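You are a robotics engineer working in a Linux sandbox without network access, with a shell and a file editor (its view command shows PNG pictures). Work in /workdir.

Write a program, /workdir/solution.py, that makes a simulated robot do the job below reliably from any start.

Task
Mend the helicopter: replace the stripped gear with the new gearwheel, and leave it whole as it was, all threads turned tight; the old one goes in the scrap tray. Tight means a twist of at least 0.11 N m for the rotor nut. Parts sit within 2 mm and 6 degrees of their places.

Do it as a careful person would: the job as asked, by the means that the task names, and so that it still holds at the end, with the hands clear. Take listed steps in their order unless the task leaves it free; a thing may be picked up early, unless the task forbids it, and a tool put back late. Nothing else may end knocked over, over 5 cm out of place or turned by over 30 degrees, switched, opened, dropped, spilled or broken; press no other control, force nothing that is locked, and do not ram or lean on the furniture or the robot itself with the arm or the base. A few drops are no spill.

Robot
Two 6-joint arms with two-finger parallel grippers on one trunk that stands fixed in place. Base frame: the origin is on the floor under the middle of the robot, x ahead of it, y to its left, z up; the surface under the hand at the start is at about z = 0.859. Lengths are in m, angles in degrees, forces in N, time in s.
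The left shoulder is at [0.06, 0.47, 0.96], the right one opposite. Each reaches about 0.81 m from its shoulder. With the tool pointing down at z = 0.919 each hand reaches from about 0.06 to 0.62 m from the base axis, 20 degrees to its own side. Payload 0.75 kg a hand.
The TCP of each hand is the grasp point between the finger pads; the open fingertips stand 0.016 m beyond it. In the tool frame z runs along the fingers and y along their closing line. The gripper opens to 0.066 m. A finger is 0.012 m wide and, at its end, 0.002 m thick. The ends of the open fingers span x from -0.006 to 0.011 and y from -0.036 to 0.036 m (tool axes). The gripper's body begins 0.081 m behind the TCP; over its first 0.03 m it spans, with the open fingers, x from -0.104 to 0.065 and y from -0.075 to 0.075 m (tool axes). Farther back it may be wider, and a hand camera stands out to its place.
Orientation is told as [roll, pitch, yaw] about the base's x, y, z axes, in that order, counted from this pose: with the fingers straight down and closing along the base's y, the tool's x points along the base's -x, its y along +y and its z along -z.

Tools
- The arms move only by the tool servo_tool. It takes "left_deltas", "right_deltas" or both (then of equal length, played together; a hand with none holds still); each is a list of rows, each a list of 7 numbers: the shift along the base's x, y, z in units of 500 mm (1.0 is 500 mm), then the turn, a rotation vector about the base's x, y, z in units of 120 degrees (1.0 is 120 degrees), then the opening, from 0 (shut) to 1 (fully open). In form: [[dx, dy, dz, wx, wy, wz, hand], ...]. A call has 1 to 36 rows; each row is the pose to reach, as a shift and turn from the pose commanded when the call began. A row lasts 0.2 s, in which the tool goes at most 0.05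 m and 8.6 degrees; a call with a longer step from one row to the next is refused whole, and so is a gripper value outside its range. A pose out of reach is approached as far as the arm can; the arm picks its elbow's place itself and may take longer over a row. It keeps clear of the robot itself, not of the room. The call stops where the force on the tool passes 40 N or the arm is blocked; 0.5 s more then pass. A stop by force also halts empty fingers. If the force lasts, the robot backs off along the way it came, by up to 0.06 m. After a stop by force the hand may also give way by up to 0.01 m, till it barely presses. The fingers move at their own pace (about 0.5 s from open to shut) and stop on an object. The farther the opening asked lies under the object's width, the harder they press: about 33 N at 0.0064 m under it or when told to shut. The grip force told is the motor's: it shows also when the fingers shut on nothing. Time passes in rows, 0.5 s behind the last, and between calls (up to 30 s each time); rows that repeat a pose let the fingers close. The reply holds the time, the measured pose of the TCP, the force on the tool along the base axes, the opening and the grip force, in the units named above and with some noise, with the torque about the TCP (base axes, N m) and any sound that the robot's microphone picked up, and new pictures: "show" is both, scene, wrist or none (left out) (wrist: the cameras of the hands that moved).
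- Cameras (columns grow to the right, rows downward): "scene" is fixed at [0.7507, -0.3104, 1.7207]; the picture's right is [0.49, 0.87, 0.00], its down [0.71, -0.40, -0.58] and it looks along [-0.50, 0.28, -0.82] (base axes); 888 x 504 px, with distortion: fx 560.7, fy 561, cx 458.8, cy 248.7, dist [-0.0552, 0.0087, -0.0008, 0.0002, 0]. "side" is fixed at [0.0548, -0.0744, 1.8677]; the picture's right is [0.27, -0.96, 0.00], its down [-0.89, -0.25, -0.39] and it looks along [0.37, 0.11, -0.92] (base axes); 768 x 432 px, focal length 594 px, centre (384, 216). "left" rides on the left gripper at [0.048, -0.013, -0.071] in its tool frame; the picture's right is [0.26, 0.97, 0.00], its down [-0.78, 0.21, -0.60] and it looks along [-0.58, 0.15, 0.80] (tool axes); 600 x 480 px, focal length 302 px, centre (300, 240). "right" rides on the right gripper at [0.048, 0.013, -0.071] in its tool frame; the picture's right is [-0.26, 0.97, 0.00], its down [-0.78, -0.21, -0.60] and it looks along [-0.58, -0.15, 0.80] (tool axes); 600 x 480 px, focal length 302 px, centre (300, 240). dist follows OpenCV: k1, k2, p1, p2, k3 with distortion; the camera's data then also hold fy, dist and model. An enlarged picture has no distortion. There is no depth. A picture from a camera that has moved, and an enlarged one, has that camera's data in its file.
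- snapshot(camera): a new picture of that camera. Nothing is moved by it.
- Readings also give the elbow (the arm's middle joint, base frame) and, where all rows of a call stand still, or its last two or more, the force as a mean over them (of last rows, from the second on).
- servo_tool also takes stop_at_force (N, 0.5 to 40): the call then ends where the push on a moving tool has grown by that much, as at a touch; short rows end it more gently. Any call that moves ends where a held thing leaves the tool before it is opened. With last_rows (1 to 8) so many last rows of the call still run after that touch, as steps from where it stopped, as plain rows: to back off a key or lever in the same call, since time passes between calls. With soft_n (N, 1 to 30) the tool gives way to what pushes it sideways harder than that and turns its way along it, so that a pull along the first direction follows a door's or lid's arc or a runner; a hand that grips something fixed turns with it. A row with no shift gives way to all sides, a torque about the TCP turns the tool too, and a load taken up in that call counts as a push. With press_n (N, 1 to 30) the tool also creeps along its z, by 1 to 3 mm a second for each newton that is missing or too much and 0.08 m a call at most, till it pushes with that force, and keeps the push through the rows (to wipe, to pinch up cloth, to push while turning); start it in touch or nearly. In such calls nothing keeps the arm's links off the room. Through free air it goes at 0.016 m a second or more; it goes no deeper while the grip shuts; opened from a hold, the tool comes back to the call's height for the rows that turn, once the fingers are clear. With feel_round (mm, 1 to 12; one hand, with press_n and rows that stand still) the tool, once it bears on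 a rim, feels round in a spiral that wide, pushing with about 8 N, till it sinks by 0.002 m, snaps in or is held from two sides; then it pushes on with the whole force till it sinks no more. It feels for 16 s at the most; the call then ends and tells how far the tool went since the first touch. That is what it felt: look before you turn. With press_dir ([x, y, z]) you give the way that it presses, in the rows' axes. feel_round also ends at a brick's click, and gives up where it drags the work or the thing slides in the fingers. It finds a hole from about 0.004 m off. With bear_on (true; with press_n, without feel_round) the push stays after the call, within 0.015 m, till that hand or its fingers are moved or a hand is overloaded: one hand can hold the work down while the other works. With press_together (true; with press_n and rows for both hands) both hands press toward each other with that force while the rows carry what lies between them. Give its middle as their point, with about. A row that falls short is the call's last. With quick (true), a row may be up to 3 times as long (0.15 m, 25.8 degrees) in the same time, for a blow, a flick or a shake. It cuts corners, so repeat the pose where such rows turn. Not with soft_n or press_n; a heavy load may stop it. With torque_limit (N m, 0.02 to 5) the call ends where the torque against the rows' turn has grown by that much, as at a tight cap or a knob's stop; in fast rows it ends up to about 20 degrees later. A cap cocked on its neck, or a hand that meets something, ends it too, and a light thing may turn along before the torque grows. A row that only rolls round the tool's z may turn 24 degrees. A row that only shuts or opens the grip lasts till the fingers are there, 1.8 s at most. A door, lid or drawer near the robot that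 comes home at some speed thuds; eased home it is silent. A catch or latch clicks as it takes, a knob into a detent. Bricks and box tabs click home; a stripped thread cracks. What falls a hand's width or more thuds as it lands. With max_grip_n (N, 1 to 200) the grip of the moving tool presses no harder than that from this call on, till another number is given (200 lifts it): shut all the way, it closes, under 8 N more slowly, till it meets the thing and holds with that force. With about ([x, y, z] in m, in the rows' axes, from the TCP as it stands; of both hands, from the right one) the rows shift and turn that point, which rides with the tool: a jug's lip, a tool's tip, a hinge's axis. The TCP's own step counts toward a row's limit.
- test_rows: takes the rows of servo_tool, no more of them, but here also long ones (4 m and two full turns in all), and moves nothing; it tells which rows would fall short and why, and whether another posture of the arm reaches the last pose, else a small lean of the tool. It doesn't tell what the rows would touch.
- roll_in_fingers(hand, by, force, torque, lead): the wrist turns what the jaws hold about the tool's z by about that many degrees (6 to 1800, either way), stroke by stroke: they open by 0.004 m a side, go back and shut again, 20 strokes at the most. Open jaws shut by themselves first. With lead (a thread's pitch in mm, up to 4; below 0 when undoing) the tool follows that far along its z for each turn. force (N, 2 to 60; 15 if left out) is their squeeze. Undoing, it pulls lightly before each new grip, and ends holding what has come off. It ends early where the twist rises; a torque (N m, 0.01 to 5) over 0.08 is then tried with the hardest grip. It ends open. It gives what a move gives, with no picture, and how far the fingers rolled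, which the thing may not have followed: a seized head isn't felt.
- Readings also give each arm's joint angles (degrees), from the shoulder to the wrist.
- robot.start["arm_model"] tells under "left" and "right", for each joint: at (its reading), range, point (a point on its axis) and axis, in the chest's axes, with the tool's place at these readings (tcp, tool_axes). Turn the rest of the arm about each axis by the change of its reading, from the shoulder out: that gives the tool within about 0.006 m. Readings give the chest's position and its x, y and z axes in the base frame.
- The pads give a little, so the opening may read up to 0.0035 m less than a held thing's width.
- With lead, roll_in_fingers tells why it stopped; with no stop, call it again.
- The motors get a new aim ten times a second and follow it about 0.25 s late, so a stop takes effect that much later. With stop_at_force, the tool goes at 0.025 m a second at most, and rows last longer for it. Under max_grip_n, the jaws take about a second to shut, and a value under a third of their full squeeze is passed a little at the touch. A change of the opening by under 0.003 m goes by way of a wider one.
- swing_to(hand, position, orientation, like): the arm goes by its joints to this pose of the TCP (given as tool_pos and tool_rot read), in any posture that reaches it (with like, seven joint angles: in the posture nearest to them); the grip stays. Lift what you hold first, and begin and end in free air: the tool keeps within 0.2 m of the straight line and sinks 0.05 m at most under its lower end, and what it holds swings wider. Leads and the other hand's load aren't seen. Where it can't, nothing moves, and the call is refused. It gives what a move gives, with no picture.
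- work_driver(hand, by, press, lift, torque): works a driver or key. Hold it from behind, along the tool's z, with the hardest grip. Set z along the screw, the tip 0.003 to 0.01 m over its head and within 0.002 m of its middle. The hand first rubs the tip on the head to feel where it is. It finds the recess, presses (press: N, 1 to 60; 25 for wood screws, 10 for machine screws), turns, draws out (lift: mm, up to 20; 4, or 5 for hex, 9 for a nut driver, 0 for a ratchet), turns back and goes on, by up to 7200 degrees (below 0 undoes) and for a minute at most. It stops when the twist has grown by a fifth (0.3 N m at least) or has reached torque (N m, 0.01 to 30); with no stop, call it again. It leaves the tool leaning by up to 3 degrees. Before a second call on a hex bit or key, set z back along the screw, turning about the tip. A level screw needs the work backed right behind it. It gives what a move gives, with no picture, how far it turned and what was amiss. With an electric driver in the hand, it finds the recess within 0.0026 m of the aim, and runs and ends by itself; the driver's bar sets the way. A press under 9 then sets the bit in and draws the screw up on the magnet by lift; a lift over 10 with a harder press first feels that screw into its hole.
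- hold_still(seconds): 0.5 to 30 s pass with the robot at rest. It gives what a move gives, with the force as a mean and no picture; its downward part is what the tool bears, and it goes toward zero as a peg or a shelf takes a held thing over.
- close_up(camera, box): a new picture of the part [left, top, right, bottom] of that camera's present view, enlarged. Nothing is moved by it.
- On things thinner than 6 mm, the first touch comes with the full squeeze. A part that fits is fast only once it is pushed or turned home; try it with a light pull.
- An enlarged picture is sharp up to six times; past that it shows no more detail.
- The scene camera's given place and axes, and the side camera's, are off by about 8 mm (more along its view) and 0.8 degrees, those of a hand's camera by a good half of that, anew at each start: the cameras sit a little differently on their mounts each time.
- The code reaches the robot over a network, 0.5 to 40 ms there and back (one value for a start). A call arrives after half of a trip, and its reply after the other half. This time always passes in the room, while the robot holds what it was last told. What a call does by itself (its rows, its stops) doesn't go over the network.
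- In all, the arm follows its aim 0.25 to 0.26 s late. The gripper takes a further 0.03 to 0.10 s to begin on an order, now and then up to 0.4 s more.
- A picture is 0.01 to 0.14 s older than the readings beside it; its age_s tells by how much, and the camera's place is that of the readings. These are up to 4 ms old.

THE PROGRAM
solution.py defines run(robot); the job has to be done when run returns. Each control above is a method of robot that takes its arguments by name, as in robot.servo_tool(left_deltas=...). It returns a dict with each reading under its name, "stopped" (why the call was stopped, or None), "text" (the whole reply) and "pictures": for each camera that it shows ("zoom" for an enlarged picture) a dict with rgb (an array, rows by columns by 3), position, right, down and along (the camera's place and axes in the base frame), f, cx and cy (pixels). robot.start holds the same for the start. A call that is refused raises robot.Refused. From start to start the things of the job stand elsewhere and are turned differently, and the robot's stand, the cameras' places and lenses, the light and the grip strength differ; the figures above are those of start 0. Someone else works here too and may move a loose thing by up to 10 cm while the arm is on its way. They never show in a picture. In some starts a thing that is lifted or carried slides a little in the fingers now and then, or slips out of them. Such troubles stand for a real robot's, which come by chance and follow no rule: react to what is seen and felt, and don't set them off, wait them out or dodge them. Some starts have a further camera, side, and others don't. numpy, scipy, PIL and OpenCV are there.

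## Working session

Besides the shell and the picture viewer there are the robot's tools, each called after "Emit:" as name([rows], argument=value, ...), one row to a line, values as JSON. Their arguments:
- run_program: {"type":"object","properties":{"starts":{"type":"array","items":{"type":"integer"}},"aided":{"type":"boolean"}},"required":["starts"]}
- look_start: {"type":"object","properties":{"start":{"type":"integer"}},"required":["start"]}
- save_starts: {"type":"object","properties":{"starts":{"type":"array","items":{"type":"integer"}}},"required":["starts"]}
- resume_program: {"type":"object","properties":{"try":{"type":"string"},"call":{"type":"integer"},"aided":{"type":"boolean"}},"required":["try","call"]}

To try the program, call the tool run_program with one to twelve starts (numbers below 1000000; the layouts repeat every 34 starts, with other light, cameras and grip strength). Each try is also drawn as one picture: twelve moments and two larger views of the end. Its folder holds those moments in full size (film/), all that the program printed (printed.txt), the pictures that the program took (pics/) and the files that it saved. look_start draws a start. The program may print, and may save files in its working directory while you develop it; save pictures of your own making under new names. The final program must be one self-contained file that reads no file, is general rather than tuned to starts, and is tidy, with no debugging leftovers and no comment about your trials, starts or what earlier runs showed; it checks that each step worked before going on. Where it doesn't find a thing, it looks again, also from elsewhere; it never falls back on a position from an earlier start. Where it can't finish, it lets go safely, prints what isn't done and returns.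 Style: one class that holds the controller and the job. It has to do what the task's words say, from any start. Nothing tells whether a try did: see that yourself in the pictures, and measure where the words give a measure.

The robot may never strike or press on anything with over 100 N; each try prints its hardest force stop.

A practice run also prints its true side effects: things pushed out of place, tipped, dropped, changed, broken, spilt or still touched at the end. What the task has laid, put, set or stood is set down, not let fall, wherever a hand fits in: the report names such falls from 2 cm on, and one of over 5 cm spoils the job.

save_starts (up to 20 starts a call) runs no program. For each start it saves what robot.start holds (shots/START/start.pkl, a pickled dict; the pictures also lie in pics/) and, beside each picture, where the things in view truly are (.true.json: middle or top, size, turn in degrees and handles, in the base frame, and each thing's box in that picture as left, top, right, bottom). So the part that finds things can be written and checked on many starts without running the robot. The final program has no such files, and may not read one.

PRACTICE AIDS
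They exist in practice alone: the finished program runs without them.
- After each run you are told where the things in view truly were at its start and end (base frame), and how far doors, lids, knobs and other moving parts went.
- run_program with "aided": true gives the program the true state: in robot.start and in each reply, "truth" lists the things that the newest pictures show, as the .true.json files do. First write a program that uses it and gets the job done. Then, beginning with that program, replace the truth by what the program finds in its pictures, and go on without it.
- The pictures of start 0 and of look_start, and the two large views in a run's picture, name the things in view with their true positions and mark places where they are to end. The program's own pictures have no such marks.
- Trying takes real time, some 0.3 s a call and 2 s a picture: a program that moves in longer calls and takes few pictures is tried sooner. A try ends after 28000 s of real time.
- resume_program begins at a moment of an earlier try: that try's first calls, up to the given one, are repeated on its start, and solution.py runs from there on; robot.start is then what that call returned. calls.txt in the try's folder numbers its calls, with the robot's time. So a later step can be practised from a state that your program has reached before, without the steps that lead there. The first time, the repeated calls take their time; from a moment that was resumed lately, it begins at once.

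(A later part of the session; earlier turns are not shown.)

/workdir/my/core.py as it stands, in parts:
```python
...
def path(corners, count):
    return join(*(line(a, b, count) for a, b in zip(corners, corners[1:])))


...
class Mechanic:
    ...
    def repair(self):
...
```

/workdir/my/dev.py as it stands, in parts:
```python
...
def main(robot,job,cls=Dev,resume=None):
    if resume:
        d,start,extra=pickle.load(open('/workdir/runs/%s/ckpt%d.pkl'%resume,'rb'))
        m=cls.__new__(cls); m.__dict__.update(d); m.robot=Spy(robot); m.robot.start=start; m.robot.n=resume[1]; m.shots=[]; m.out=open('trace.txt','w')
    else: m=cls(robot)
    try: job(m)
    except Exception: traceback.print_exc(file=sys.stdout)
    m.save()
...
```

```bash
cd /workdir; cat src/h_handling.py; cat my/calls.py my/dev.py
```

```text
    # ------------------------------------------------------------ handling parts

    def surroundings(self, *ignored):
        """Points on all known things but the ignored ones, and under them, for the hand comes from above."""
        names = [name for name in THINGS if name in self.nodes and name not in ignored]
        points = np.vstack([np.zeros(3)] + [carry(self.pose(name), THINGS[name].bulk) for name in names])
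        return np.vstack([points] + [points[points[:, 2] > self.bench + drop] - (0, 0, drop) for drop in (30, 60, 90)])

    def merit(self, side, pose, name, obstacles):
        """How well a tool pose suits a part: room for the hand, reach to spare and an easy wrist."""
        arm = self.arms[side]
        spare, roll = headroom(arm, pose), abs(wrist_roll(arm, pose))
        if spare < 20 or roll > 155:
            return -1e3
        x, y, z = carry(inv(pose), obstacles).T
        room = min(np.max([back - x, x - front, np.abs(y) - half], axis=0)[z < bottom + 6].min(initial=25)
                   for back, front, half, bottom in hand_boxes(THINGS[name].across + 16))
        if room < -3:
            return -1e3
        short = max(0.0, self.bench + CRUISE + 12 - pose[2, 3] - spare)
        return room + 3 * min(room - 8, 0) - 0.12 * short - 0.03 * roll

    def grip_pose(self, name, degrees, lean):
        """The tool's pose on a part; degrees count from the heading of a square part."""
        about, pose = THINGS[name], self.pose(name)
        height = about.grip + 6 * np.sin(np.radians(lean))
        degrees += heading(pose) if about.square else 0
        tip = FINGERTIP * (name != "nut" or lean > 0, 1, 1)  # the nut is held on the wrist's own axis
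        return pointing_down(pose[:3, 3] + (0, 0, height), degrees, lean) @ frame(-tip)

    def choose_grip(self, side, name, stretching=False):
        """The best heading and lean for the hand, if any; a stretching hand leans to reach farther."""
        about, mounted = THINGS[name], self.nodes[name].parent == "helicopter"
        obstacles = self.surroundings(*(self.group("helicopter") if mounted else [name]))
        if self.pose(name)[2, 3] < self.bench - 8:
            board = MAP_LOW + np.argwhere(self.bare[::2, ::2])[:, ::-1] * 2 * MAP_GRAIN
            obstacles = np.vstack([obstacles, np.insert(board, 2, self.bench, axis=1)])
        whim = 0 if mounted else 4 * max(self.mishaps - 2, 0)  # a grip that keeps failing gives way to others
        turns = range(-90, 270, about.period if about.period == 180 else 60) if about.square else range(0, 360, 10)
        stretching |= (side, name) == ("left", "old gear")  # it has to go to the middle of the bench
        leans = about.leans if not stretching else (18,) if mounted else (18, 30)

        def worth(grip):
            odd = about.square and grip[0] != -90
            merit = self.merit(side, self.grip_pose(name, *grip), name, obstacles)
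            return merit - 0.2 * grip[1] - 8 * odd + whim * self.random.normal()

        grip = max(((degrees, lean) for degrees in turns for lean in leans), key=worth)
        return grip if worth(grip) > -500 else None

    def approach(self, side, name, goal):
        """Bring the open fingers round a part; goal gives the tool's pose from the latest estimate."""
        planned = goal()
        self.set_jaws(side, THINGS[name].across + 16)
        back = planned[:3, 2] * (-180, -180, 0)  # from there a leaning hand's camera has the part in view
        self.travel(side, frame(back) @ planned)
        self.look(side, name)
        if abs(wrap(heading(goal()) - heading(planned))) > 15:
            raise InterruptedError(f"the {name} is turned another way")
        self.glide(side, self.cruising(side, goal()), raised(goal(), 16), pace=8)
        self.look(side, name)
        self.glide(side, goal(), pace=1.5)
        self.settle(side, goal())

    def close_on(self, side, name, newtons):
        self.bear(side, 0)
        self.set_jaws(side, 0, max_grip_n=newtons)
        if abs(self.arms[side].width + 1 - THINGS[name].across) > 4:
            raise InterruptedError(f"the fingers missed the {name}")
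        if self.nodes[name].parent and self.fingertip_height(self.pose(side)) < THINGS[name].seat:
            raise InterruptedError(f"the fingers reach below the {name}")

    def take_hold(self, side, name):
        """From now on a part goes with the hand, in the middle between the pads."""
        hold = inv(self.pose(side)) @ self.pose(name)
        hold[1, 3] = 0
        self.place(name, side, hold, spread((1, 0.3, 1), 1.5))

    def pick(self, side, name, stretching=False):
        """Grip a part and draw it off the mast, or lift it from the bench."""
        grip = self.choose_grip(side, name, stretching)
        if not grip:
            raise RuntimeError(f"the {name} is out of reach")
        self.approach(side, name, lambda: self.grip_pose(name, *grip))
        mounted = self.nodes[name].parent == "helicopter"
        self.close_on(side, name, GRIP if mounted else LIGHT_GRIP)
        self.take_hold(side, name)
        start = self.pose(side)
        rise = (MAST_TOP + 8 if mounted else 30) - self.on_mast(name)[2, 3]
        self.glide(side, raised(start, 8), pace=2, free=False)
        self.glide(side, raised(start, min(rise, headroom(self.arms[side], start))), pace=5, free=False)
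        self.set_jaws(side, 0, max_grip_n=LIGHT_GRIP)
        self.look(side, "helicopter" if mounted else None, closely=True)

    def holding(self, name, pose):
        """The tool's pose that puts a held part at a pose."""
        return pose @ inv(self.nodes[name].pose)

    def room_map(self, name):
        """How far each cell of the bench is from its edge and from other things."""
        bare = self.bare.astype(np.uint8)
        for other in THINGS:
            if other in self.nodes and other != name:
                for body in SHAPES[other].solids:
                    cells = (carry(self.pose(other), body.corners)[:, :2] - MAP_LOW) / MAP_GRAIN
                    cv2.fillConvexPoly(bare, cv2.convexHull(cells.round().astype(np.int32)), 0)
        return cv2.distanceTransform(np.pad(bare, 1), cv2.DIST_L2, 5)[1:-1, 1:-1] * MAP_GRAIN

    def reaches(self, side, place):
        arm = self.arms[side]
        return headroom(arm, pointing_down(place, azimuth(arm, place), 20)) > 70

    def choose_spot(self, side, name, shared):
        """A free place for a held part: one that both hands reach, or else one well back from the edge."""
        room, obstacles, mast = self.room_map(name), self.surroundings(name), self.pose("helicopter")
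        cells = np.argwhere(room[::3, ::3] > 10)[:, ::-1] * 3
        places = MAP_LOW + cells * MAP_GRAIN
        if shared:
            cost = 0.25 * np.max([norm(places - arm.shoulder[:2], axis=1) for arm in self.arms.values()], axis=0)
        else:
            cost = (0.12 * norm(places - mast[:2, 3], axis=1) + np.maximum(200 - places[:, 1], 0)
                    + 0.4 * np.maximum(mast[0, 3] - 30 - places[:, 0], 0))
        options = []
        for degrees in heading(mast) + np.arange(0, 360, 90 if THINGS[name].square else 30):
            outline_cells = np.round(carry(upright(degrees=degrees), THINGS[name].bulk)[:, :2] / MAP_GRAIN)
            u, v = np.clip(cells[:, None] + np.unique(outline_cells.astype(int), axis=0), 0, MAP_SIZE - 1).T
            margin = room[v, u].min(0)
            worth = np.minimum(margin, 14 if shared else 36) - cost - 1e3 * (margin < 5)
            for k in np.argsort(-worth)[:150:2]:
                spot = upright((*places[k], self.bench), degrees)
                hand = self.holding(name, spot)
                again = pointing_down(raised(spot, THINGS[name].grip + FINGERTIP[2])[:3, 3], heading(hand))
                if not shared or self.reaches(OTHER[side], spot[:3, 3]):
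                    merit = min(self.merit(side, pose, name, obstacles) for pose in (hand, again)[:2 - shared])
                    options.append((worth[k] + merit, spot))
        worth, spot = max(options, key=lambda option: option[0], default=(-1e3, None))
        if worth < -500:
            raise RuntimeError(f"there is no free place for the {name}")
        return spot

    def set_down(self, side, name, spot, target=None):
        """Lower a held part until it stands at spot(), let go, and see that it stays."""
        self.travel(side, self.holding(name, spot()))
        if target:
            self.look(side, target)
        self.glide(side, self.holding(name, raised(spot(), 34 if target else 14)))
        self.look(side, target)
        cell = (spot()[:2, 3] - MAP_LOW) / MAP_GRAIN
        self.bare[np.hypot(*(np.indices(self.bare.shape)[::-1].T - cell).T) < 6] = False
        self.glide(side, self.holding(name, raised(spot(), -3)), pace=1.5, free=False)
        if self.pose(name)[2, 3] > spot()[2, 3] + 4:
            raise InterruptedError(f"something is in the way of the {name}")
        self.bear(side, 0)
        self.stand(name, self.pose(name), 1.5, 3, spot()[2, 3] - self.bench)
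        self.let_go(side, name)
        self.look(side, name)

    def let_go(self, side, name):
        self.set_jaws(side, THINGS[name].across + 16)
        self.glide(side, raised(self.pose(side), min(35, headroom(self.arms[side], self.pose(side)))), pace=6)

    def easiest_turn(self, side, name, pose, obstacles):
        """Of the headings at which a held part looks the same, the one that suits the hand."""
        about = THINGS[name]
        return max(range(0, 360, about.period), key=lambda degrees: (
            self.merit(side, self.holding(name, pose @ upright(degrees=degrees)), name, obstacles)
            - 20 * (about.square and degrees != 0)))

    def over_mast(self, name, height, degrees, aside=(0, 0)):
        """The tool's pose that puts a held part at a height on the mast."""
        return self.holding(name, self.pose("helicopter") @ upright((*aside, height), degrees))

    def line_up(self, name, degrees, aside):
        self.look("left", "helicopter", closely=True)
        self.settle("left", self.over_mast(name, MAST_TOP + 5, degrees, aside), within=0.8, level=3)
        self.set_jaws("left", 0, max_grip_n=GRIP)

    def sinks_to(self, name, height, degrees, aside=(0, 0)):
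        """Press a held part lightly down the mast; returns whether it got to the height."""
        self.glide("left", self.over_mast(name, height - 4, degrees, aside), pace=1.2, free=False)
        return self.on_mast(name)[2, 3] < height + 1.5

    def slide_on(self, name, degrees):
        """Put the part that the left hand holds over the mast and carry it down to its seat."""
        seat = THINGS[name].seat
        self.travel("left", self.over_mast(name, MAST_TOP + 6, degrees))
        for aside in ASIDES:
            self.line_up(name, degrees, aside)
            if self.sinks_to(name, MAST_TOP - 5, degrees, aside):
                break
            self.glide("left", self.over_mast(name, MAST_TOP + 9, degrees), pace=4, free=False)
        else:
            raise InterruptedError(f"the {name} did not find the mast")
        for aside in ASIDES * 2:
            if self.sinks_to(name, THREAD_FOOT - 5, degrees, aside):
                break
            self.glide("left", self.over_mast(name, THREAD_FOOT + 5, degrees), pace=2, free=False)
        else:
            raise InterruptedError(f"the {name} catches on the thread")
        self.glide("left", self.over_mast(name, seat + 16, degrees), pace=3, free=False)
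        self.look("left", "helicopter")
        for spin in (0, 1.2, -1.2, 2.5, -2.5, 4, -4):
            self.glide("left", self.over_mast(name, seat + 13, degrees + spin), pace=2, free=False)
            if self.sinks_to(name, seat + 0.5, degrees + spin):
                return
        raise InterruptedError(f"the {name} did not go down to its seat")

    # ------------------------------------------------------------ turning the nut

    def nut_pose(self, roll):
        """The tool's pose on the nut, the wrist's axis along the mast and the fingers clear of the head."""
        pose = self.grip_pose("nut", azimuth(self.arms["left"], self.pose("nut")[:3, 3]) + roll, 0)
        return raised(pose, max(0, THREAD_TOP - self.fingertip_height(pose)))

    def fingertip_height(self, pose):
        return carry(inv(self.pose("helicopter")) @ pose, FINGERTIP)[2]

    def grip_nut(self, roll):
        self.approach("left", "nut", lambda: self.nut_pose(roll))
        self.close_on("left", "nut", FIRM_GRIP)

    def regrip_nut(self, roll):
        self.set_jaws("left", THINGS["nut"].across + 11)
        if self.fingertip_height(self.pose("left")) < THREAD_TOP - 2:
            self.glide("left", raised(self.pose("left"), 5), pace=2)
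        self.roll("left", roll - wrist_roll(self.arms["left"], self.pose("left")))
        self.loosen("rotor head", spread(0, (0, 0, 2)))
        self.look("left", "nut")
        self.settle("left", self.nut_pose(roll))
        self.close_on("left", "nut", FIRM_GRIP)

    def turn_nut(self, degrees):
        """Roll the gripped nut along its thread, and note the wrist's twist where it tightens."""
        turns = degrees / 360
        height = self.on_mast("nut")[2, 3] + turns * (THREAD_TOP - THREAD_FOOT) / THREAD_TURNS
        self.thread("nut", np.clip(height, THREAD_FOOT, THREAD_TOP))
        self.nut_turns += turns
        self.roll("left", degrees)
        if degrees < 0:
            self.twists.append(self.reply["left_wrist_torque"][2])

    def stroke(self, degrees):
        """One long turn, leaning on the nut and nudging the helicopter back to where it stood."""
        drift = self.pose("helicopter")[:2, 3] - self.home
        if norm(drift) > 6:
            self.glide("left", frame((*unit(drift) * -2.0, 0)) @ self.pose("left"), pace=1, free=False)
        self.bear("left", 4)
        self.turn_nut(degrees)
        self.bear("left", 0)

    def height_of_held_nut(self):
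        view = self.photograph("left")
        if not self.confirm(view, "helicopter"):
            return np.nan
        self.look_closely(view, "nut", self.group("helicopter"))
        return self.on_mast("nut")[2, 3]

    def comes_off(self):
        """Pull lightly on the gripped nut; if it leaves the mast, the hand keeps it."""
        start, height = self.pose("left"), self.on_mast("nut")[2, 3]
        self.take_hold("left", "nut")
        before = self.height_of_held_nut()
        self.glide("left", raised(start, 8), pace=2, free=False)
        self.loosen("helicopter", spread((1, 1, 2), 0))
        rise = self.height_of_held_nut() - before
        self.stand("helicopter", self.pose("helicopter"), 1, 1)
        if rise > 3:
            self.nut_turns = THREAD_TURNS
            return True
        self.thread("nut", height)
        self.glide("left", start, pace=2, free=False)
        if np.isnan(rise):
            raise InterruptedError("the helicopter does not show under the nut")
        return False

    def dragged(self, degrees):
        """Whether the helicopter has turned with the nut, away from a heading."""
        self.loosen("helicopter", spread(0, (0, 0, 4)))
        self.look("left", "helicopter")
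        return wrap(degrees - heading(self.pose("helicopter"))) > 2.5

    def creep(self, newtons):
        """Turn the nut on in short steps, leaning on it; once it resists, returns the twist beyond friction."""
        arm, start, reached = self.arms["left"], heading(self.pose("helicopter")), None
        self.bear("left", newtons)
        while (reached is None and wrist_roll(arm, self.pose("left")) > -STROKE / 2
               and self.fingertip_height(self.pose("left")) > THREAD_FOOT + 1):
            self.turn_nut(-6)
            felt = np.mean(self.twists[-2:]) - np.median(self.twists)
            if felt > 1.7 * TIGHT or ((felt > TIGHT / 2 or len(self.twists) % 4 == 0) and self.dragged(start)):
                reached = felt
        self.bear("left", 0)
        return reached
import pickle,sys,numpy as np
D=pickle.load(open(sys.argv[1]+'/dev.pkl','rb')); side=sys.argv[4] if len(sys.argv)>4 else 'left'
for n,name,k,r in D['log']:
    if int(sys.argv[2])<=n<=int(sys.argv[3]) and 'clock' in r:
        t={x['name']:x for x in r.get('truth') or []}.get('model helicopter')
        print(n,name,{a:(len(b) if 'deltas' in a else np.round(b,3).tolist() if isinstance(b,list) else b) for a,b in k.items()},r['clock'],r[side+'_tool_pos'],r[side+'_tool_rot'],r[side+'_joint angles'],r[side+'_wrist_force'],r['stopped'] or '',t and (t['yaw'],t['tilt']), [l[:150] for l in r['text'].split('\n') if ': ' not in l[:22] or 'heard' in l or 'note' in l])
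import sys,pickle,os,traceback
sys.path.insert(0,'/workdir/my')
import core
from core import *
np.set_printoptions(precision=2,suppress=True,linewidth=200)
def draw(m,view,names=None,k=1):
    img=cv2.resize(view.rgb,None,fx=k,fy=k,interpolation=cv2.INTER_CUBIC) if k!=1 else view.rgb.copy()
    cols=[(0,255,0),(255,0,255),(0,255,255),(255,255,0)]
    for j,n in enumerate(names or [n for n in m.nodes if n in SHAPES]):
        for p in (m.edges_in_sight(view,n).pixels+.5)*k-.5:
            cv2.circle(img,tuple(int(x) for x in np.round(p*16)),13,cols[j%4],-1,cv2.LINE_AA,4)
    return img
NAMES={'nut':'rotor nut','rotor head':'rotor head','swashplate':'swashplate','bridge':'bearing bridge','old gear':'stripped gear','new gear':'gearwheel','helicopter':'model helicopter','scrap tray':'scrap tray'}
class Spy:
    def __init__(s,robot): s.r=robot; s.start=robot.start; s.Refused=robot.Refused; s.log=[]; s.n=0; s.truth={t['name']:t for t in robot.start.get('truth',[])}
    def __getattr__(s,name):
        def f(**k):
            r=getattr(s.r,name)(**k); s.n+=1
            for t in r.get('truth') or []:
                if 'centre' in t: s.truth[t['name']]=t
            s.log.append((s.n,name,k,{a:b for a,b in r.items() if a!='pictures'})); s.last=r
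            return r
        return f
class Dev(Mechanic):
    def __init__(s,robot):
        s.shots=[]; s.tag=''; s.out=open('trace.txt','w')
        super().__init__(Spy(robot))
    def say(s,*a,loud=False):
        print(s.robot.n,*a,file=s.out,flush=True)
        if loud: print(s.robot.n,*a)
    def photograph(s,camera):
        v=super().photograph(camera); s.note(v,s.robot.last['pictures'][camera]); return v
    def enlarge(s,view,point,times):
        v=super().enlarge(view,point,times); s.note(v,s.robot.last['pictures']['zoom']); return v
    def note(s,v,pic):
        v.shot=dict(n=s.robot.n,tag=s.tag,camera=v.camera,pic={k:x for k,x in pic.items() if k!='rgb'},before=s.state(),truth=s.robot.last.get('truth'),file=f'shot{len(s.shots):03d}.png')
        cv2.imwrite(v.shot['file'],pic['rgb'][...,::-1]); s.shots.append(v.shot); s.lastview=v
    def state(s):
        return (s.remember(),{k:(a.joints.copy(),a.width) for k,a in s.arms.items()})
    def fit(s,views,*a,**k):
        super().fit(views,*a,**k)
        for v in views:
            if hasattr(v,'shot'): v.shot['after']=s.state()
    def lock(s,view,*a,**k):
        r=super().lock(view,*a,**k)
        if hasattr(view,'shot'): view.shot['after']=s.state()
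        return r
    def trials(s,view,name,reach):
        s.scores=[]
        for x in super().trials(view,name,reach): s.scores.append(round(float(x),2)); yield x
    def confirm(s,view,name,*a,**k):
        r=super().confirm(view,name,*a,**k); N=s.nodes[name]; P=N.pose
        if hasattr(view,'shot'): view.shot['after']=s.state()
        t=s.robot.truth.get(NAMES[name])
        s.say('  see#%d'%(len(s.shots)-1),name,'in',N.parent,r,s.scores,P[:3,3].round(1),'h %.1f t %.1f'%(heading(P),tilt(P)),*([t['centre'],t['yaw'],t['tilt']] if t else []))
        return r
    def sight_fingers(s,side):
        r=super().sight_fingers(side); s.say('fingers %.2f'%r); return r
    def attempt(s,step,*a):
        s.tag=step.__name__+' '+' '.join(map(str,a)); s.say('STEP',s.tag,'t=%.0f'%s.reply['clock']); 
        def logged(*a):
            try: return step(*a)
            except (InterruptedError,RuntimeError) as e: s.say('MISHAP',s.tag,e); raise
        return super().attempt(logged,*a)
    def settle(s,side,goal,**k):
        n=s.robot.n
        try: super().settle(side,goal,**k)
        finally: s.say('  settle',s.robot.n-n,(carry(s.pose(side),FINGERTIP)-carry(goal,FINGERTIP)).round(1))
    def glide(s,side,*g,**k):
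        super().glide(side,*g,**k)
        if not k.get('free',True):
            L=s.load(side); s.status('  push miss %s'%gap(s.pose(side),g[-1])[:3].round(1)+(' foot %s h %.1f'%(s.on_mast(L)[:3,3].round(1),heading(s.on_mast(L))) if L else ''),side,loud=False)
    def close_on(s,side,*a,**k):
        try: super().close_on(side,*a,**k)
        finally: s.status('  shut',side,loud=False)
    def roll(s,side,d,**k):
        r=super().roll(side,d,**k); s.status('  roll %.0f turns %.2f '%(d,s.nut_turns)+str([s.robot.truth[NAMES[n]]['yaw'] for n in ('nut','rotor head','swashplate','helicopter') if NAMES[n] in s.robot.truth]),side,loud=False); return r
    def height_of_held_nut(s):
        r=super().height_of_held_nut(); s.say('  nut height %.1f'%r); return r
    def choose_grip(s,*a,**k):
        r=super().choose_grip(*a,**k)
        if sys._getframe(1).f_code.co_name=='pick' or not r: s.say('grip',a,r)
        return r
    def choose_spot(s,*a,**k):
        r=super().choose_spot(*a,**k); s.say('spot',a,(inv(s.pose('helicopter'))@r)[:2,3].round(),round(heading(r))); return r
    def command(s,tool,**k):
        r=super().command(tool,**k)
        if r['stopped']: s.say('STOPPED',r['stopped'][:90])
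        if r['stopped'] and 'held thing' in r['stopped']:
            for side in SIDES:
                L=s.load(side)
                if L:
                    t=s.robot.truth.get(NAMES[L]); P=s.pose(L); T=s.pose(side)
                    s.say('SLIP',L,'g',s.lastgrip,'height %.0f'%(P[2,3]-s.bench),'on mast',s.on_mast(L)[:2,3].round(),'moved (tool x,y)',t and (T[:3,:3].T@np.r_[np.array(t['centre'][:2])*1e3-P[:2,3],0])[:2].round(),t and (t['centre'],t['tilt']),loud=True)
        s.lastgrip=max(r['left_grip_force'],r['right_grip_force'])
        if 'sound' in r['text'].lower() or 'heard' in r['text'].lower(): s.say('TEXT',[l for l in r['text'].split('\n') if 'sound' in l.lower() or 'heard' in l.lower()])
        return r
    def status(s,tag,side='left',loud=True):
        r=s.reply; T=s.pose(side); H=s.pose('helicopter') if 'helicopter' in s.nodes else np.eye(4)
        s.say(tag,'tip',carry(inv(H)@T,FINGERTIP),'yaw %.1f tilt %.1f'%(heading(T),180-tilt(T)),'F',r[side+'_wrist_force'],'Tz',r[side+'_wrist_torque'][2],'w %.1f'%s.arms[side].width,'g',r[side+'_grip_force'],r['stopped'] or '',loud=loud)
    def checkpoint(s,**extra):
        pickle.dump(({k:v for k,v in s.__dict__.items() if k not in('robot','out','shots','lastview')},s.robot.start,extra),open(f'ckpt{s.robot.n}.pkl','wb'))
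    def steps(s): return super().steps()[getattr(s,'stepno',0):]
    def save(s):
        pickle.dump(dict(bare=s.bare,shots=s.shots,log=s.robot.log,start=s.robot.start),open('dev.pkl','wb'))
def main(robot,job,cls=Dev,resume=None):
    if resume:
        d,start,extra=pickle.load(open('/workdir/runs/%s/ckpt%d.pkl'%resume,'rb'))
        m=cls.__new__(cls); m.__dict__.update(d); m.robot=Spy(robot); m.robot.start=start; m.robot.n=resume[1]; m.shots=[]; m.out=open('trace.txt','w')
    else: m=cls(robot)
    try: job(m)
    except Exception: traceback.print_exc(file=sys.stdout)
    m.save()
class Fake:
    Refused=Exception
    def __init__(s,start): s.start=start
def load(d):
    D=pickle.load(open(d+'/dev.pkl','rb')); m=Mechanic(Fake(D['start'])); D['dir']=d
    return m,D
def restore(m,D,i,when='after'):
    sh=D['shots'][i]; mem,arms=sh.get(when,sh['before']); m.recall(mem)
    for k,(q,w) in arms.items(): m.arms[k].joints=q; m.arms[k].width=w
    return make_view(dict(sh['pic'],rgb=np.ascontiguousarray(cv2.imread(D['dir']+'/'+sh['file'])[...,::-1])),sh['camera'])
if __name__=='__main__':
    from pm import montage
    m,D=load(sys.argv[1]); N=len(D['shots']); idx=list(eval(sys.argv[3])) if len(sys.argv)>3 else range(N); ims=[]
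    idx=[i for i in idx if i<N]
    for i in idx:
        v=restore(m,D,i); ims.append(v.rgb if len(sys.argv)>4 and sys.argv[4]=='raw' else draw(m,v))
    montage(ims,int(sys.argv[2]),out='/workdir/my/m.png',labels=[f"{i%N} c{D['shots'][i]['n']} {D['shots'][i]['tag']}" for i in idx]); print(N)
```

View /workdir/runs/027_start205/film.png

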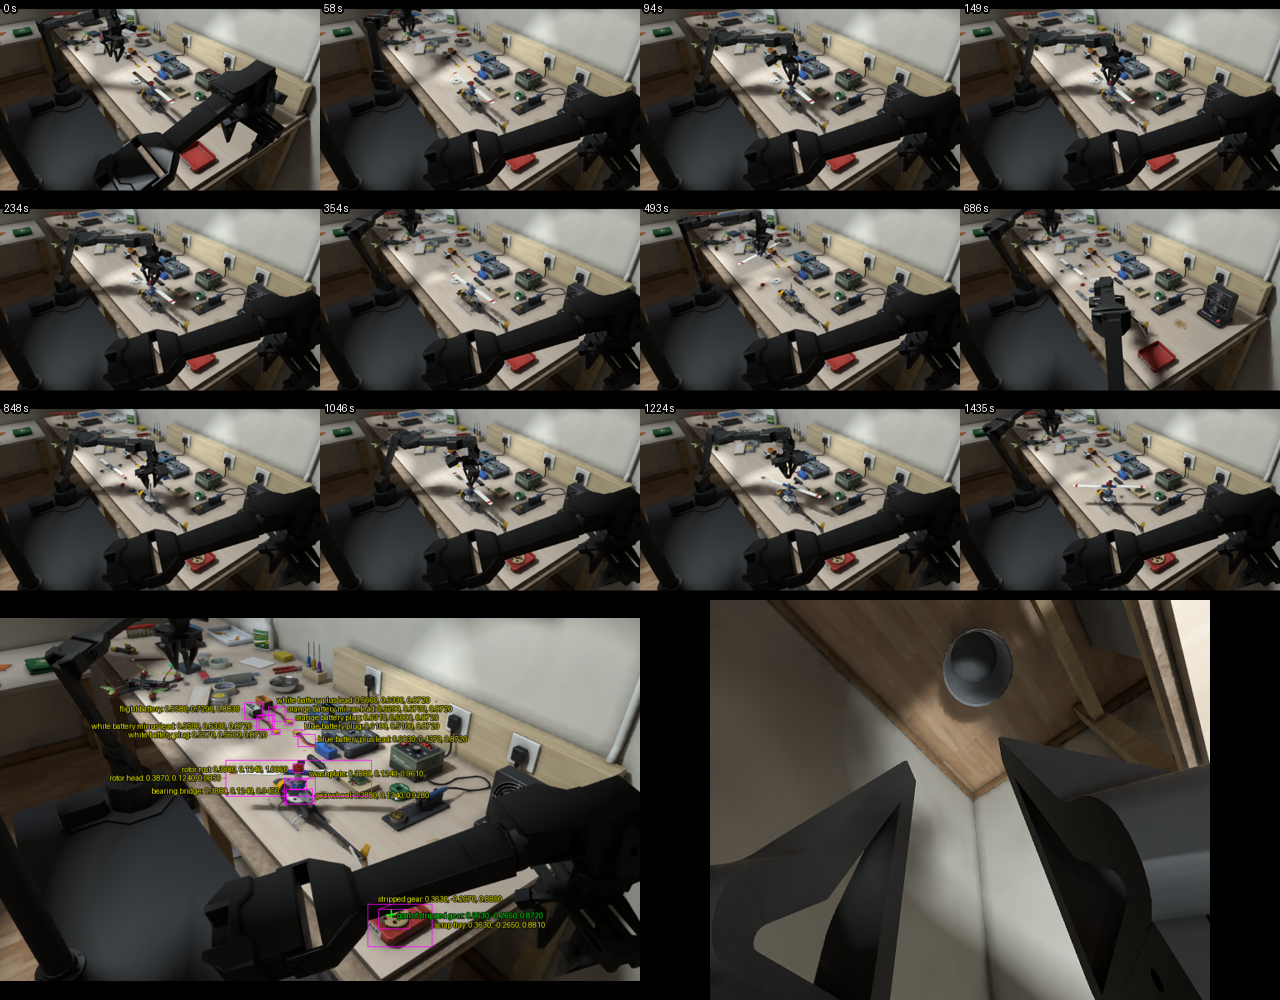

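```bash
cd /workdir; ls runs/027_start205 runs/027_start205/pics | head -30; ls runs/027_start205/pics | wc -l; grep -n -i "left the tool\|stopped" runs/027_start20[4-9]/calls.txt runs/027_start212/calls.txt | cut -c1-260 | head -20; head -5 runs/027_start205/calls.txt | cut -c1-400
```

```text
runs/027_start205:
calls.txt
film
film.png
pics
printed.txt
solution.py

runs/027_start205/pics:
000_left.json
000_left.png
000_right.json
000_right.png
000_scene.json
000_scene.png
000_side.json
000_side.png
003_scene.json
003_scene.png
006_left.json
006_left.png
008_left.json
008_left.png
011_left.json
011_left.png
015_left.json
015_left.png
017_left.json
017_left.png
020_left.json
386
1 1.3 s swing_to
2 3.5 s swing_to
3 3.5 s snapshot
4 17.5 s servo_tool
5 17.5 s snapshot
```

```bash
cd /workdir; cat > solution.py <<'E'
import sys; sys.path.insert(0,'/workdir/my')
from dev import *
def run(robot): main(robot,lambda m:m.repair())
E
cat my/pm.py; for s in 205 206 208 209 212; do echo $s; ls runs/027_start$s/pics | grep png | tr '\n' ' ' | tail -c 900; echo; done
```

```text
import pickle,sys,cv2,numpy as np
def montage(ims,n,out='my/m.png',W=1900,labels=None):
    ims=[np.ascontiguousarray(i[...,::-1]) for i in ims]
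    h=max(i.shape[0] for i in ims); w=max(i.shape[1] for i in ims)
    ims=[cv2.copyMakeBorder(i,0,h-i.shape[0],0,w-i.shape[1],cv2.BORDER_CONSTANT) for i in ims]
    s=min(1,W/(w*n))
    if s<1: ims=[cv2.resize(i,None,fx=s,fy=s,interpolation=cv2.INTER_AREA) for i in ims]
    if labels:
        for i,f in zip(ims,labels): cv2.putText(i,str(f),(5,15),0,0.5,(0,255,255),1)
    while len(ims)%n: ims.append(np.zeros_like(ims[0]))
    cv2.imwrite(out,np.vstack([np.hstack(ims[i:i+n]) for i in range(0,len(ims),n)]))
if __name__=='__main__':
    P=pickle.load(open(sys.argv[1]+'/pics.pkl','rb')); n=int(sys.argv[2]); idx=list(eval(sys.argv[3]))
    montage([P[i]['rgb'] for i in idx],n,labels=[f"{i%len(P)} {P[i]['tag']}" for i in idx],W=int(sys.argv[4]) if len(sys.argv)>4 else 1900)
    print(len(P))
205
ng 524_left.png 525_zoom.png 532_left.png 538_left.png 539_zoom.png 542_left.png 544_left.png 558_left.png 559_zoom.png 562_left.png 563_zoom.png 575_left.png 576_zoom.png 579_left.png 580_zoom.png 584_left.png 585_zoom.png 594_left.png 595_zoom.png 597_left.png 598_zoom.png 602_left.png 603_zoom.png 614_left.png 615_zoom.png 617_left.png 618_zoom.png 622_left.png 623_zoom.png 638_left.png 639_zoom.png 641_left.png 642_zoom.png 646_left.png 647_zoom.png 659_left.png 660_zoom.png 662_left.png 663_zoom.png 668_left.png 669_zoom.png 680_left.png 681_zoom.png 683_left.png 684_zoom.png 688_left.png 689_zoom.png 700_left.png 701_zoom.png 703_left.png 704_zoom.png 708_left.png 709_zoom.png 720_left.png 721_zoom.png 723_left.png 724_zoom.png 728_left.png 729_zoom.png 741_left.png 742_zoom.png 744_left.png 745_zoom.png 749_left.png 750_zoom.png 760_left.png 761_zoom.png 763_left.png 764_zoom.png 
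206
ng 452_left.png 453_zoom.png 456_left.png 458_left.png 467_left.png 468_zoom.png 470_left.png 471_zoom.png 484_left.png 490_left.png 491_zoom.png 495_left.png 497_left.png 504_left.png 505_zoom.png 507_left.png 508_zoom.png 529_left.png 535_left.png 536_zoom.png 540_left.png 542_left.png 549_left.png 550_zoom.png 552_left.png 553_zoom.png 559_left.png 565_left.png 566_zoom.png 570_left.png 572_left.png 579_left.png 580_zoom.png 583_left.png 584_zoom.png 595_left.png 596_zoom.png 599_left.png 600_zoom.png 607_left.png 609_left.png 627_left.png 644_left.png 659_left.png 677_left.png 691_left.png 697_left.png 702_left.png 707_left.png 712_left.png 717_left.png 722_left.png 727_left.png 733_left.png 738_left.png 743_left.png 748_left.png 753_left.png 758_left.png 766_left.png 780_left.png 785_left.png 788_left.png 790_left.png 792_left.png 794_left.png 800_left.png 801_left.png 802_zoom.png 
208
ng 122_left.png 137_left.png 151_left.png 159_left.png 160_zoom.png 163_left.png 164_zoom.png 170_left.png 176_left.png 179_left.png 181_left.png 190_left.png 191_zoom.png 196_left.png 202_left.png 206_left.png 209_left.png 219_left.png 220_zoom.png 223_left.png 229_left.png 232_left.png 234_left.png 242_left.png 243_zoom.png 246_left.png 252_left.png 255_left.png 257_left.png 265_left.png 266_zoom.png 269_left.png 275_left.png 280_right.png 283_right.png 285_right.png 287_right.png 289_right.png 291_right.png 294_right.png 297_right.png 304_right.png 305_zoom.png 307_right.png 309_right.png 315_right.png 320_left.png 322_left.png 330_left.png 331_zoom.png 333_left.png 334_zoom.png 345_left.png 351_left.png 352_zoom.png 355_left.png 358_left.png 365_left.png 366_zoom.png 373_left.png 375_left.png 378_left.png 380_scene.png 382_left.png 384_left.png 386_left.png 388_left.png 390_left.png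 
209
.png 374_zoom.png 384_left.png 391_left.png 392_zoom.png 395_left.png 397_left.png 404_left.png 405_zoom.png 408_left.png 409_zoom.png 415_left.png 421_left.png 422_zoom.png 427_left.png 429_left.png 441_left.png 442_zoom.png 446_left.png 447_zoom.png 455_left.png 461_left.png 462_zoom.png 465_left.png 468_left.png 475_left.png 476_zoom.png 479_left.png 480_zoom.png 495_left.png 496_zoom.png 498_left.png 499_zoom.png 503_left.png 504_zoom.png 519_left.png 521_left.png 528_left.png 531_left.png 536_left.png 539_left.png 541_left.png 543_left.png 545_left.png 547_left.png 549_scene.png 551_left.png 553_left.png 557_right.png 559_right.png 564_left.png 566_left.png 569_left.png 571_left.png 573_left.png 575_left.png 577_left.png 579_left.png 581_left.png 584_left.png 586_left.png 589_right.png 591_right.png 594_right.png 596_right.png 598_right.png 600_right.png 602_right.png 604_right.png 
212
png 036_left.png 039_left.png 041_left.png 047_left.png 049_left.png 069_left.png 087_left.png 102_left.png 116_left.png 132_left.png 148_left.png 164_left.png 178_left.png 179_zoom.png 181_left.png 182_zoom.png 188_left.png 193_left.png 197_left.png 199_left.png 207_left.png 208_zoom.png 213_left.png 218_left.png 223_left.png 225_left.png 235_left.png 236_zoom.png 240_left.png 245_left.png 248_left.png 251_left.png 264_left.png 265_zoom.png 268_left.png 273_left.png 277_left.png 279_left.png 291_left.png 292_zoom.png 295_left.png 300_left.png 306_right.png 308_right.png 310_right.png 312_right.png 314_right.png 316_right.png 320_right.png 322_right.png 333_right.png 334_zoom.png 336_right.png 338_right.png 343_right.png 348_left.png 350_left.png 362_left.png 363_zoom.png 365_left.png 366_zoom.png 380_left.png 386_left.png 387_zoom.png 390_left.png 393_left.png 395_left.png 397_left.png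 
```

Emit:
run_program(starts=[205,206,208,209,212], aided=true)

```text
start 205: the program ran to its end; ended at 1293 s after 724 calls; force stops 0; side effects: none; picture: runs/028_start205/film.png
truly, at the start (base frame, m): gearwheel middle [0.45, 0.387, 0.876], turned -20.0 degrees; bearing bridge middle [0.398, 0.12, 0.945], turned -90.0 degrees; swashplate middle [0.398, 0.12, 0.961], turned -90.0 degrees; rotor head middle [0.398, 0.12, 0.985], turned -90.0 degrees; rotor nut middle [0.398, 0.12, 1.006], turned -90.0 degrees; stripped gear middle [0.398, 0.12, 0.928], turned -90.0 degrees; scrap tray top [0.363, -0.265, 0.872], turned -90.0 degrees; model helicopter middle [0.398, 0.042, 0.938], turned -90.0 degrees; scrap tray middle [0.363, -0.265, 0.881], turned -90.0 degrees; nut driver middle [0.555, 0.27, 0.877], turned 180.0 degrees; speed controller board middle [0.59, 0.14, 0.882], turned -90.0 degrees; flight battery middle [0.615, 0.341, 0.883], turned 91.0 degrees
truly, at the end (base frame, m): gearwheel middle [0.392, 0.121, 0.928], turned -32.0 degrees; bearing bridge middle [0.392, 0.121, 0.945], turned -91.0 degrees; swashplate middle [0.391, 0.121, 0.961], turned -91.0 degrees; rotor head middle [0.392, 0.121, 0.985], turned -91.0 degrees; rotor nut middle [0.392, 0.121, 1.006], turned 157.0 degrees; stripped gear middle [0.367, -0.271, 0.88], turned -120.0 degrees; scrap tray top [0.363, -0.265, 0.872], turned -90.0 degrees; white battery plug middle [0.557, 0.56, 0.872], turned 179.0 degrees; white battery minus lead middle [0.559, 0.633, 0.872]; white battery plus lead middle [0.566, 0.633, 0.872]; flight battery middle [0.558, 0.729, 0.883], turned -91.0 degrees; scrap tray middle [0.363, -0.265, 0.881], turned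 -90.0 degrees; blue battery plug middle [0.61, 0.51, 0.872], turned 1.0 degrees; orange battery plug middle [0.631, 0.6, 0.872], turned -178.0 degrees; blue battery plus lead middle [0.603, 0.437, 0.872]; orange battery minus lead middle [0.629, 0.673, 0.872]
truly, parts that move: pitch stick turns from 0 (shut) to 27 (open) degrees: -0 at the start, -0 to -0 on the way, -0 at the end; roll gimbal turns from 0 (shut) to 25 (open) degrees: 0 at the start, 0 to 0 on the way, 0 at the end; tape measure hook slides from 0 (shut) to 50 (open) mm: -0 at the start, -0 to -0 on the way, -0 at the end; rear left motor turns from 0 (shut) to 360 (open) degrees: -0 at the start, -0 to -0 on the way, -0 at the end; throttle stick turns from -27 (shut) to 27 (open) degrees: -27 at the start, -27 to -27 on the way, -27 at the end; temperature dial turns from 0 (shut) to 240 (open) degrees: 0 at the start, 0 to 0 on the way, 0 at the end; top steel drawer cabinet drawer slides from 0 (shut) to 315 (open) mm: 0 at the start, 0 to 0 on the way, 0 at the end; fume fan switch turns from -12 (shut) to 12 (open) degrees: -12 at the start, -12 to -12 on the way, -12 at the end
281 SLIP old gear g 6.8 height 168 on mast [ -88. -113.] moved (tool x,y) [  9. -12.] ([0.314, -0.013, 0.876], 0)
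Trying again: the old gear slipped out of the fingers.
374 SLIP bridge g 8.4 height 167 on mast [-85. 135.] moved (tool x,y) [  3. -39.] ([0.27, 0.251, 0.875], 0)
Trying again: the bridge slipped out of the fingers.
429 SLIP swashplate g 6.4 height 166 on mast [-15. 185.] moved (tool x,y) [  3. -18.] ([0.361, 0.302, 0.877], 0)
Trying again: the swashplate slipped out of the fingers.
The nut is tight at about 0.20 N m.
The helicopter is mended.

start 206: the program ran to its end; ended at 517 s after 237 calls; force stops 0; side effects: none; picture: runs/028_start206/film.png
truly, at the start (base frame, m): gearwheel middle [0.278, 0.238, 0.876], turned 64.0 degrees; bearing bridge middle [0.398, 0.07, 0.945], turned -90.0 degrees; swashplate middle [0.398, 0.07, 0.961], turned -90.0 degrees; rotor head middle [0.398, 0.07, 0.985], turned -90.0 degrees; rotor nut middle [0.398, 0.07, 1.006], turned -90.0 degrees; stripped gear middle [0.398, 0.07, 0.928], turned -90.0 degrees; scrap tray top [0.363, -0.315, 0.872], turned -90.0 degrees; model helicopter middle [0.398, -0.008, 0.938], turned -90.0 degrees; scrap tray middle [0.363, -0.315, 0.881], turned -90.0 degrees; nut driver middle [0.555, 0.22, 0.877], turned 180.0 degrees; brass wool ball middle [0.57, -0.09, 0.888], turned -90.0 degrees; speed controller board middle [0.59, 0.09, 0.882], turned -90.0 degrees; flight battery middle [0.615, 0.291, 0.883], turned 91.0 degrees
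truly, at the end (base frame, m): gearwheel middle [0.278, 0.238, 0.876], turned 64.0 degrees; bearing bridge middle [0.398, 0.072, 0.945], turned -89.0 degrees; swashplate middle [0.398, 0.072, 0.961], turned -89.0 degrees; rotor head middle [0.398, 0.072, 0.985], turned -89.0 degrees; rotor nut middle [0.316, 0.309, 0.874], turned 107.0 degrees; stripped gear middle [0.398, 0.072, 0.928], turned -89.0 degrees; scrap tray top [0.363, -0.315, 0.872], turned -90.0 degrees; white battery minus lead middle [0.559, 0.583, 0.872]; white battery plug middle [0.557, 0.51, 0.872], turned 179.0 degrees; white battery plus lead middle [0.566, 0.583, 0.872]; flight battery middle [0.558, 0.679, 0.883], turned -91.0 degrees; scrap tray middle [0.363, -0.315, 0.881], turned -90.0 degrees; orange battery minus lead middle [0.629, 0.623, 0.872]; orange battery plug middle [0.631, 0.55, 0.872], turned -178.0 degrees; blue battery plug middle [0.61, 0.46, 0.872], turned 1.0 degrees; tape measure middle [0.504, 0.854, 0.881], turned -114.0 degrees
truly, parts that move: pitch stick turns from 0 (shut) to 27 (open) degrees: -0 at the start, -0 to -0 on the way, -0 at the end; roll gimbal turns from 0 (shut) to 25 (open) degrees: 0 at the start, 0 to 0 on the way, 0 at the end; tape measure hook slides from 0 (shut) to 50 (open) mm: -0 at the start, -0 to -0 on the way, -0 at the end; rear left motor turns from 0 (shut) to 360 (open) degrees: -0 at the start, -0 to -0 on the way, -0 at the end; temperature dial turns from 0 (shut) to 240 (open) degrees: 0 at the start, 0 to 0 on the way, 0 at the end; throttle stick turns from -27 (shut) to 27 (open) degrees: -27 at the start, -27 to -27 on the way, -27 at the end; transmitter power switch turns from -12 (shut) to 12 (open) degrees: -12 at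 the start, -12 to -12 on the way, -12 at the end; yaw gimbal turns from 0 (shut) to 25 (open) degrees: 0 at the start, 0 to 0 on the way, 0 at the end
Trying again: something is in the way of the nut.
Trying again: something is in the way of the nut.
Trying again: something is in the way of the nut.
Trying again: something is in the way of the nut.
Trying again: something is in the way of the nut.
Trying again: something is in the way of the nut.
Trying again: something is in the way of the nut.
Trying again: something is in the way of the nut.
Trying again: something is in the way of the nut.
Trying again: something is in the way of the nut.
Stopped: it went wrong again and again. Not done: lay the nut aside; lay the rotor head aside; lay the swashplate aside; lay the bridge aside; lay the old gear aside; put the old gear in the scrap tray; mount the new gear; mount the bridge; mount the swashplate; mount the rotor head; start the nut; tighten the nut; see that all parts sit right.
Trying again: something is in the way of the nut.
Trying again: something is in the way of the nut.
Trying again: something is in the way of the nut.
Trying again: something is in the way of the nut.
Trying again: something is in the way of the nut.
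Trying again: something is in the way of the nut.
Trying again: something is in the way of the nut.
Trying again: something is in the way of the nut.
Trying again: something is in the way of the nut.

start 208: the program ran to its end; ended at 1194 s after 676 calls; force stops 0; side effects: none; picture: runs/028_start208/film.png
truly, at the start (base frame, m): gearwheel middle [0.36, 0.47, 0.876], turned 41.0 degrees; bearing bridge middle [0.448, 0.27, 0.945], turned -90.0 degrees; swashplate middle [0.448, 0.27, 0.961], turned -90.0 degrees; rotor head middle [0.448, 0.27, 0.985], turned -90.0 degrees; rotor nut middle [0.448, 0.27, 1.006], turned -90.0 degrees; stripped gear middle [0.448, 0.27, 0.928], turned -90.0 degrees; scrap tray top [0.413, -0.115, 0.872], turned -90.0 degrees; model helicopter middle [0.448, 0.192, 0.938], turned -90.0 degrees
truly, at the end (base frame, m): gearwheel middle [0.434, 0.272, 0.928], turned 22.0 degrees; bearing bridge middle [0.434, 0.272, 0.945], turned -98.0 degrees; swashplate middle [0.434, 0.272, 0.961], turned -98.0 degrees; rotor head middle [0.434, 0.272, 0.985], turned -98.0 degrees; rotor nut middle [0.434, 0.272, 1.006], turned -22.0 degrees; stripped gear middle [0.414, -0.113, 0.88], turned -30.0 degrees; scrap tray top [0.413, -0.115, 0.872], turned -90.0 degrees; model helicopter middle [0.423, 0.195, 0.938], turned -98.0 degrees; nut driver middle [0.605, 0.42, 0.877], turned 180.0 degrees; white battery plug middle [0.607, 0.71, 0.872], turned 179.0 degrees; blue battery plus lead middle [0.653, 0.587, 0.872]
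truly, parts that move: pitch stick turns from 0 (shut) to 27 (open) degrees: -0 at the start, -0 to -0 on the way, -0 at the end; tape measure hook slides from 0 (shut) to 50 (open) mm: -0 at the start, -0 to -0 on the way, -0 at the end; temperature dial turns from 0 (shut) to 240 (open) degrees: 0 at the start, 0 to 0 on the way, 0 at the end; throttle stick turns from -27 (shut) to 27 (open) degrees: -27 at the start, -27 to -27 on the way, -27 at the end; transmitter power switch turns from -12 (shut) to 12 (open) degrees: -12 at the start, -12 to -12 on the way, -12 at the end; roll gimbal turns from 0 (shut) to 25 (open) degrees: 0 at the start, 0 to 0 on the way, 0 at the end; yaw gimbal turns from 0 (shut) to 25 (open) degrees: 0 at the start, 0 to 0 on the way, 0 at the end; charge current dial turns from 0 (shut) to 240 (open) degrees: 0 at the start, 0 to 0 on the way, 0 at the end
422 SLIP nut g 7.0 height 32 on mast [ 60. 252.] moved (tool x,y) [ 4. -4.] ([0.508, 0.514, 0.874], 0)
Trying again: the nut slipped out of the fingers.
The nut is tight at about 0.18 N m.
The helicopter is mended.

start 209: the program ran to its end; ended at 1198 s after 660 calls; force stops 0; side effects: none; picture: runs/028_start209/film.png
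truly, at the start (base frame, m): gearwheel middle [0.441, 0.499, 0.876], turned -55.0 degrees; bearing bridge middle [0.448, 0.27, 0.945], turned -90.0 degrees; swashplate middle [0.448, 0.27, 0.961], turned -90.0 degrees; rotor head middle [0.448, 0.27, 0.985], turned -90.0 degrees; rotor nut middle [0.448, 0.27, 1.006], turned -90.0 degrees; stripped gear middle [0.448, 0.27, 0.928], turned -90.0 degrees; scrap tray top [0.413, -0.115, 0.872], turned -90.0 degrees; model helicopter middle [0.448, 0.192, 0.938], turned -90.0 degrees
truly, at the end (base frame, m): gearwheel middle [0.436, 0.274, 0.928], turned -97.0 degrees; bearing bridge middle [0.436, 0.274, 0.945], turned -99.0 degrees; swashplate middle [0.436, 0.274, 0.961], turned -100.0 degrees; rotor head middle [0.436, 0.274, 0.985], turned -99.0 degrees; rotor nut middle [0.436, 0.274, 1.006], turned 75.0 degrees; stripped gear middle [0.413, -0.113, 0.88], turned -120.0 degrees; scrap tray top [0.413, -0.115, 0.872], turned -90.0 degrees; model helicopter middle [0.423, 0.197, 0.938], turned -99.0 degrees; white battery plug middle [0.607, 0.71, 0.872], turned 179.0 degrees; nut driver middle [0.605, 0.42, 0.877], turned 180.0 degrees; blue battery plus lead middle [0.653, 0.587, 0.872]
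truly, parts that move: temperature dial turns from 0 (shut) to 240 (open) degrees: 0 at the start, 0 to 0 on the way, 0 at the end; pitch stick turns from 0 (shut) to 27 (open) degrees: -0 at the start, -0 to -0 on the way, -0 at the end; soldering station switch turns from -12 (shut) to 12 (open) degrees: -12 at the start, -12 to -12 on the way, -12 at the end; tape measure hook slides from 0 (shut) to 50 (open) mm: -0 at the start, -0 to -0 on the way, -0 at the end; throttle stick turns from -27 (shut) to 27 (open) degrees: -27 at the start, -27 to -27 on the way, -27 at the end; roll gimbal turns from 0 (shut) to 25 (open) degrees: 0 at the start, 0 to 0 on the way, 0 at the end; transmitter power switch turns from -12 (shut) to 12 (open) degrees: -12 at the start, -12 to -12 on the way, -12 at the end; fume fan switch turns from -12 (shut) to 12 (open) degrees: -12 at the start, -12 to -12 on the way, -12 at the end
The nut is tight at about 0.19 N m.
The helicopter is mended.

start 212: the program ran to its end; ended at 1237 s after 706 calls; force stops 0; side effects: none; picture: runs/028_start212/film.png
truly, at the start (base frame, m): gearwheel middle [0.371, 0.293, 0.876], turned -142.0 degrees; bearing bridge middle [0.398, 0.07, 0.945], turned -90.0 degrees; swashplate middle [0.398, 0.07, 0.961], turned -90.0 degrees; rotor head middle [0.398, 0.07, 0.985], turned -90.0 degrees; rotor nut middle [0.398, 0.07, 1.006], turned -90.0 degrees; stripped gear middle [0.398, 0.07, 0.928], turned -90.0 degrees; scrap tray top [0.363, -0.315, 0.872], turned -90.0 degrees; model helicopter middle [0.398, -0.008, 0.938], turned -90.0 degrees; scrap tray middle [0.363, -0.315, 0.881], turned -90.0 degrees; nut driver middle [0.555, 0.22, 0.877], turned 180.0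 degrees; speed controller board middle [0.59, 0.09, 0.882], turned -90.0 degrees; flight battery middle [0.615, 0.291, 0.883], turned 91.0 degrees
truly, at the end (base frame, m): gearwheel middle [0.391, 0.081, 0.928], turned -156.0 degrees; bearing bridge middle [0.391, 0.081, 0.945], turned -95.0 degrees; swashplate middle [0.391, 0.081, 0.961], turned -96.0 degrees; rotor head middle [0.391, 0.081, 0.985], turned -96.0 degrees; rotor nut middle [0.392, 0.081, 1.006], turned -84.0 degrees; stripped gear middle [0.37, -0.322, 0.88], turned -119.0 degrees; scrap tray top [0.363, -0.315, 0.872], turned -90.0 degrees; white battery minus lead middle [0.559, 0.583, 0.872]; white battery plug middle [0.557, 0.51, 0.872], turned 179.0 degrees; white battery plus lead middle [0.566, 0.583, 0.872]; flight battery middle [0.558, 0.679, 0.883], turned -91.0 degrees; scrap tray middle [0.363, -0.315, 0.881], turned -90.0 degrees; tape measure hook middle [0.517, 0.834, 0.881], slid to -0.0 (shut 0.0, open 0.05); tape measure middle [0.504, 0.854, 0.881], turned -114.0 degrees; orange battery minus lead middle [0.629, 0.623, 0.872]; blue battery plug middle [0.61, 0.46, 0.872], turned 1.0 degrees
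truly, parts that move: tape measure hook slides from 0 (shut) to 50 (open) mm: -0 at the start, -0 to -0 on the way, -0 at the end; pitch stick turns from 0 (shut) to 27 (open) degrees: -0 at the start, -0 to -0 on the way, -0 at the end; roll gimbal turns from 0 (shut) to 25 (open) degrees: 0 at the start, 0 to 0 on the way, 0 at the end; rear left motor turns from 0 (shut) to 360 (open) degrees: -0 at the start, -0 to -0 on the way, -0 at the end; soldering station switch turns from -12 (shut) to 12 (open) degrees: -12 at the start, -12 to -12 on the way, -12 at the end; temperature dial turns from 0 (shut) to 240 (open) degrees: 0 at the start, 0 to 0 on the way, 0 at the end; throttle stick turns from -27 (shut) to 27 (open) degrees: -27 at the start, -27 to -27 on the way, -27 at the end; transmitter power switch turns from -12 (shut) to 12 (open) degrees: -12 at the start, -12 to -12 on the way, -12 at the end
The nut is tight at about 0.20 N m.
The helicopter is mended.
```

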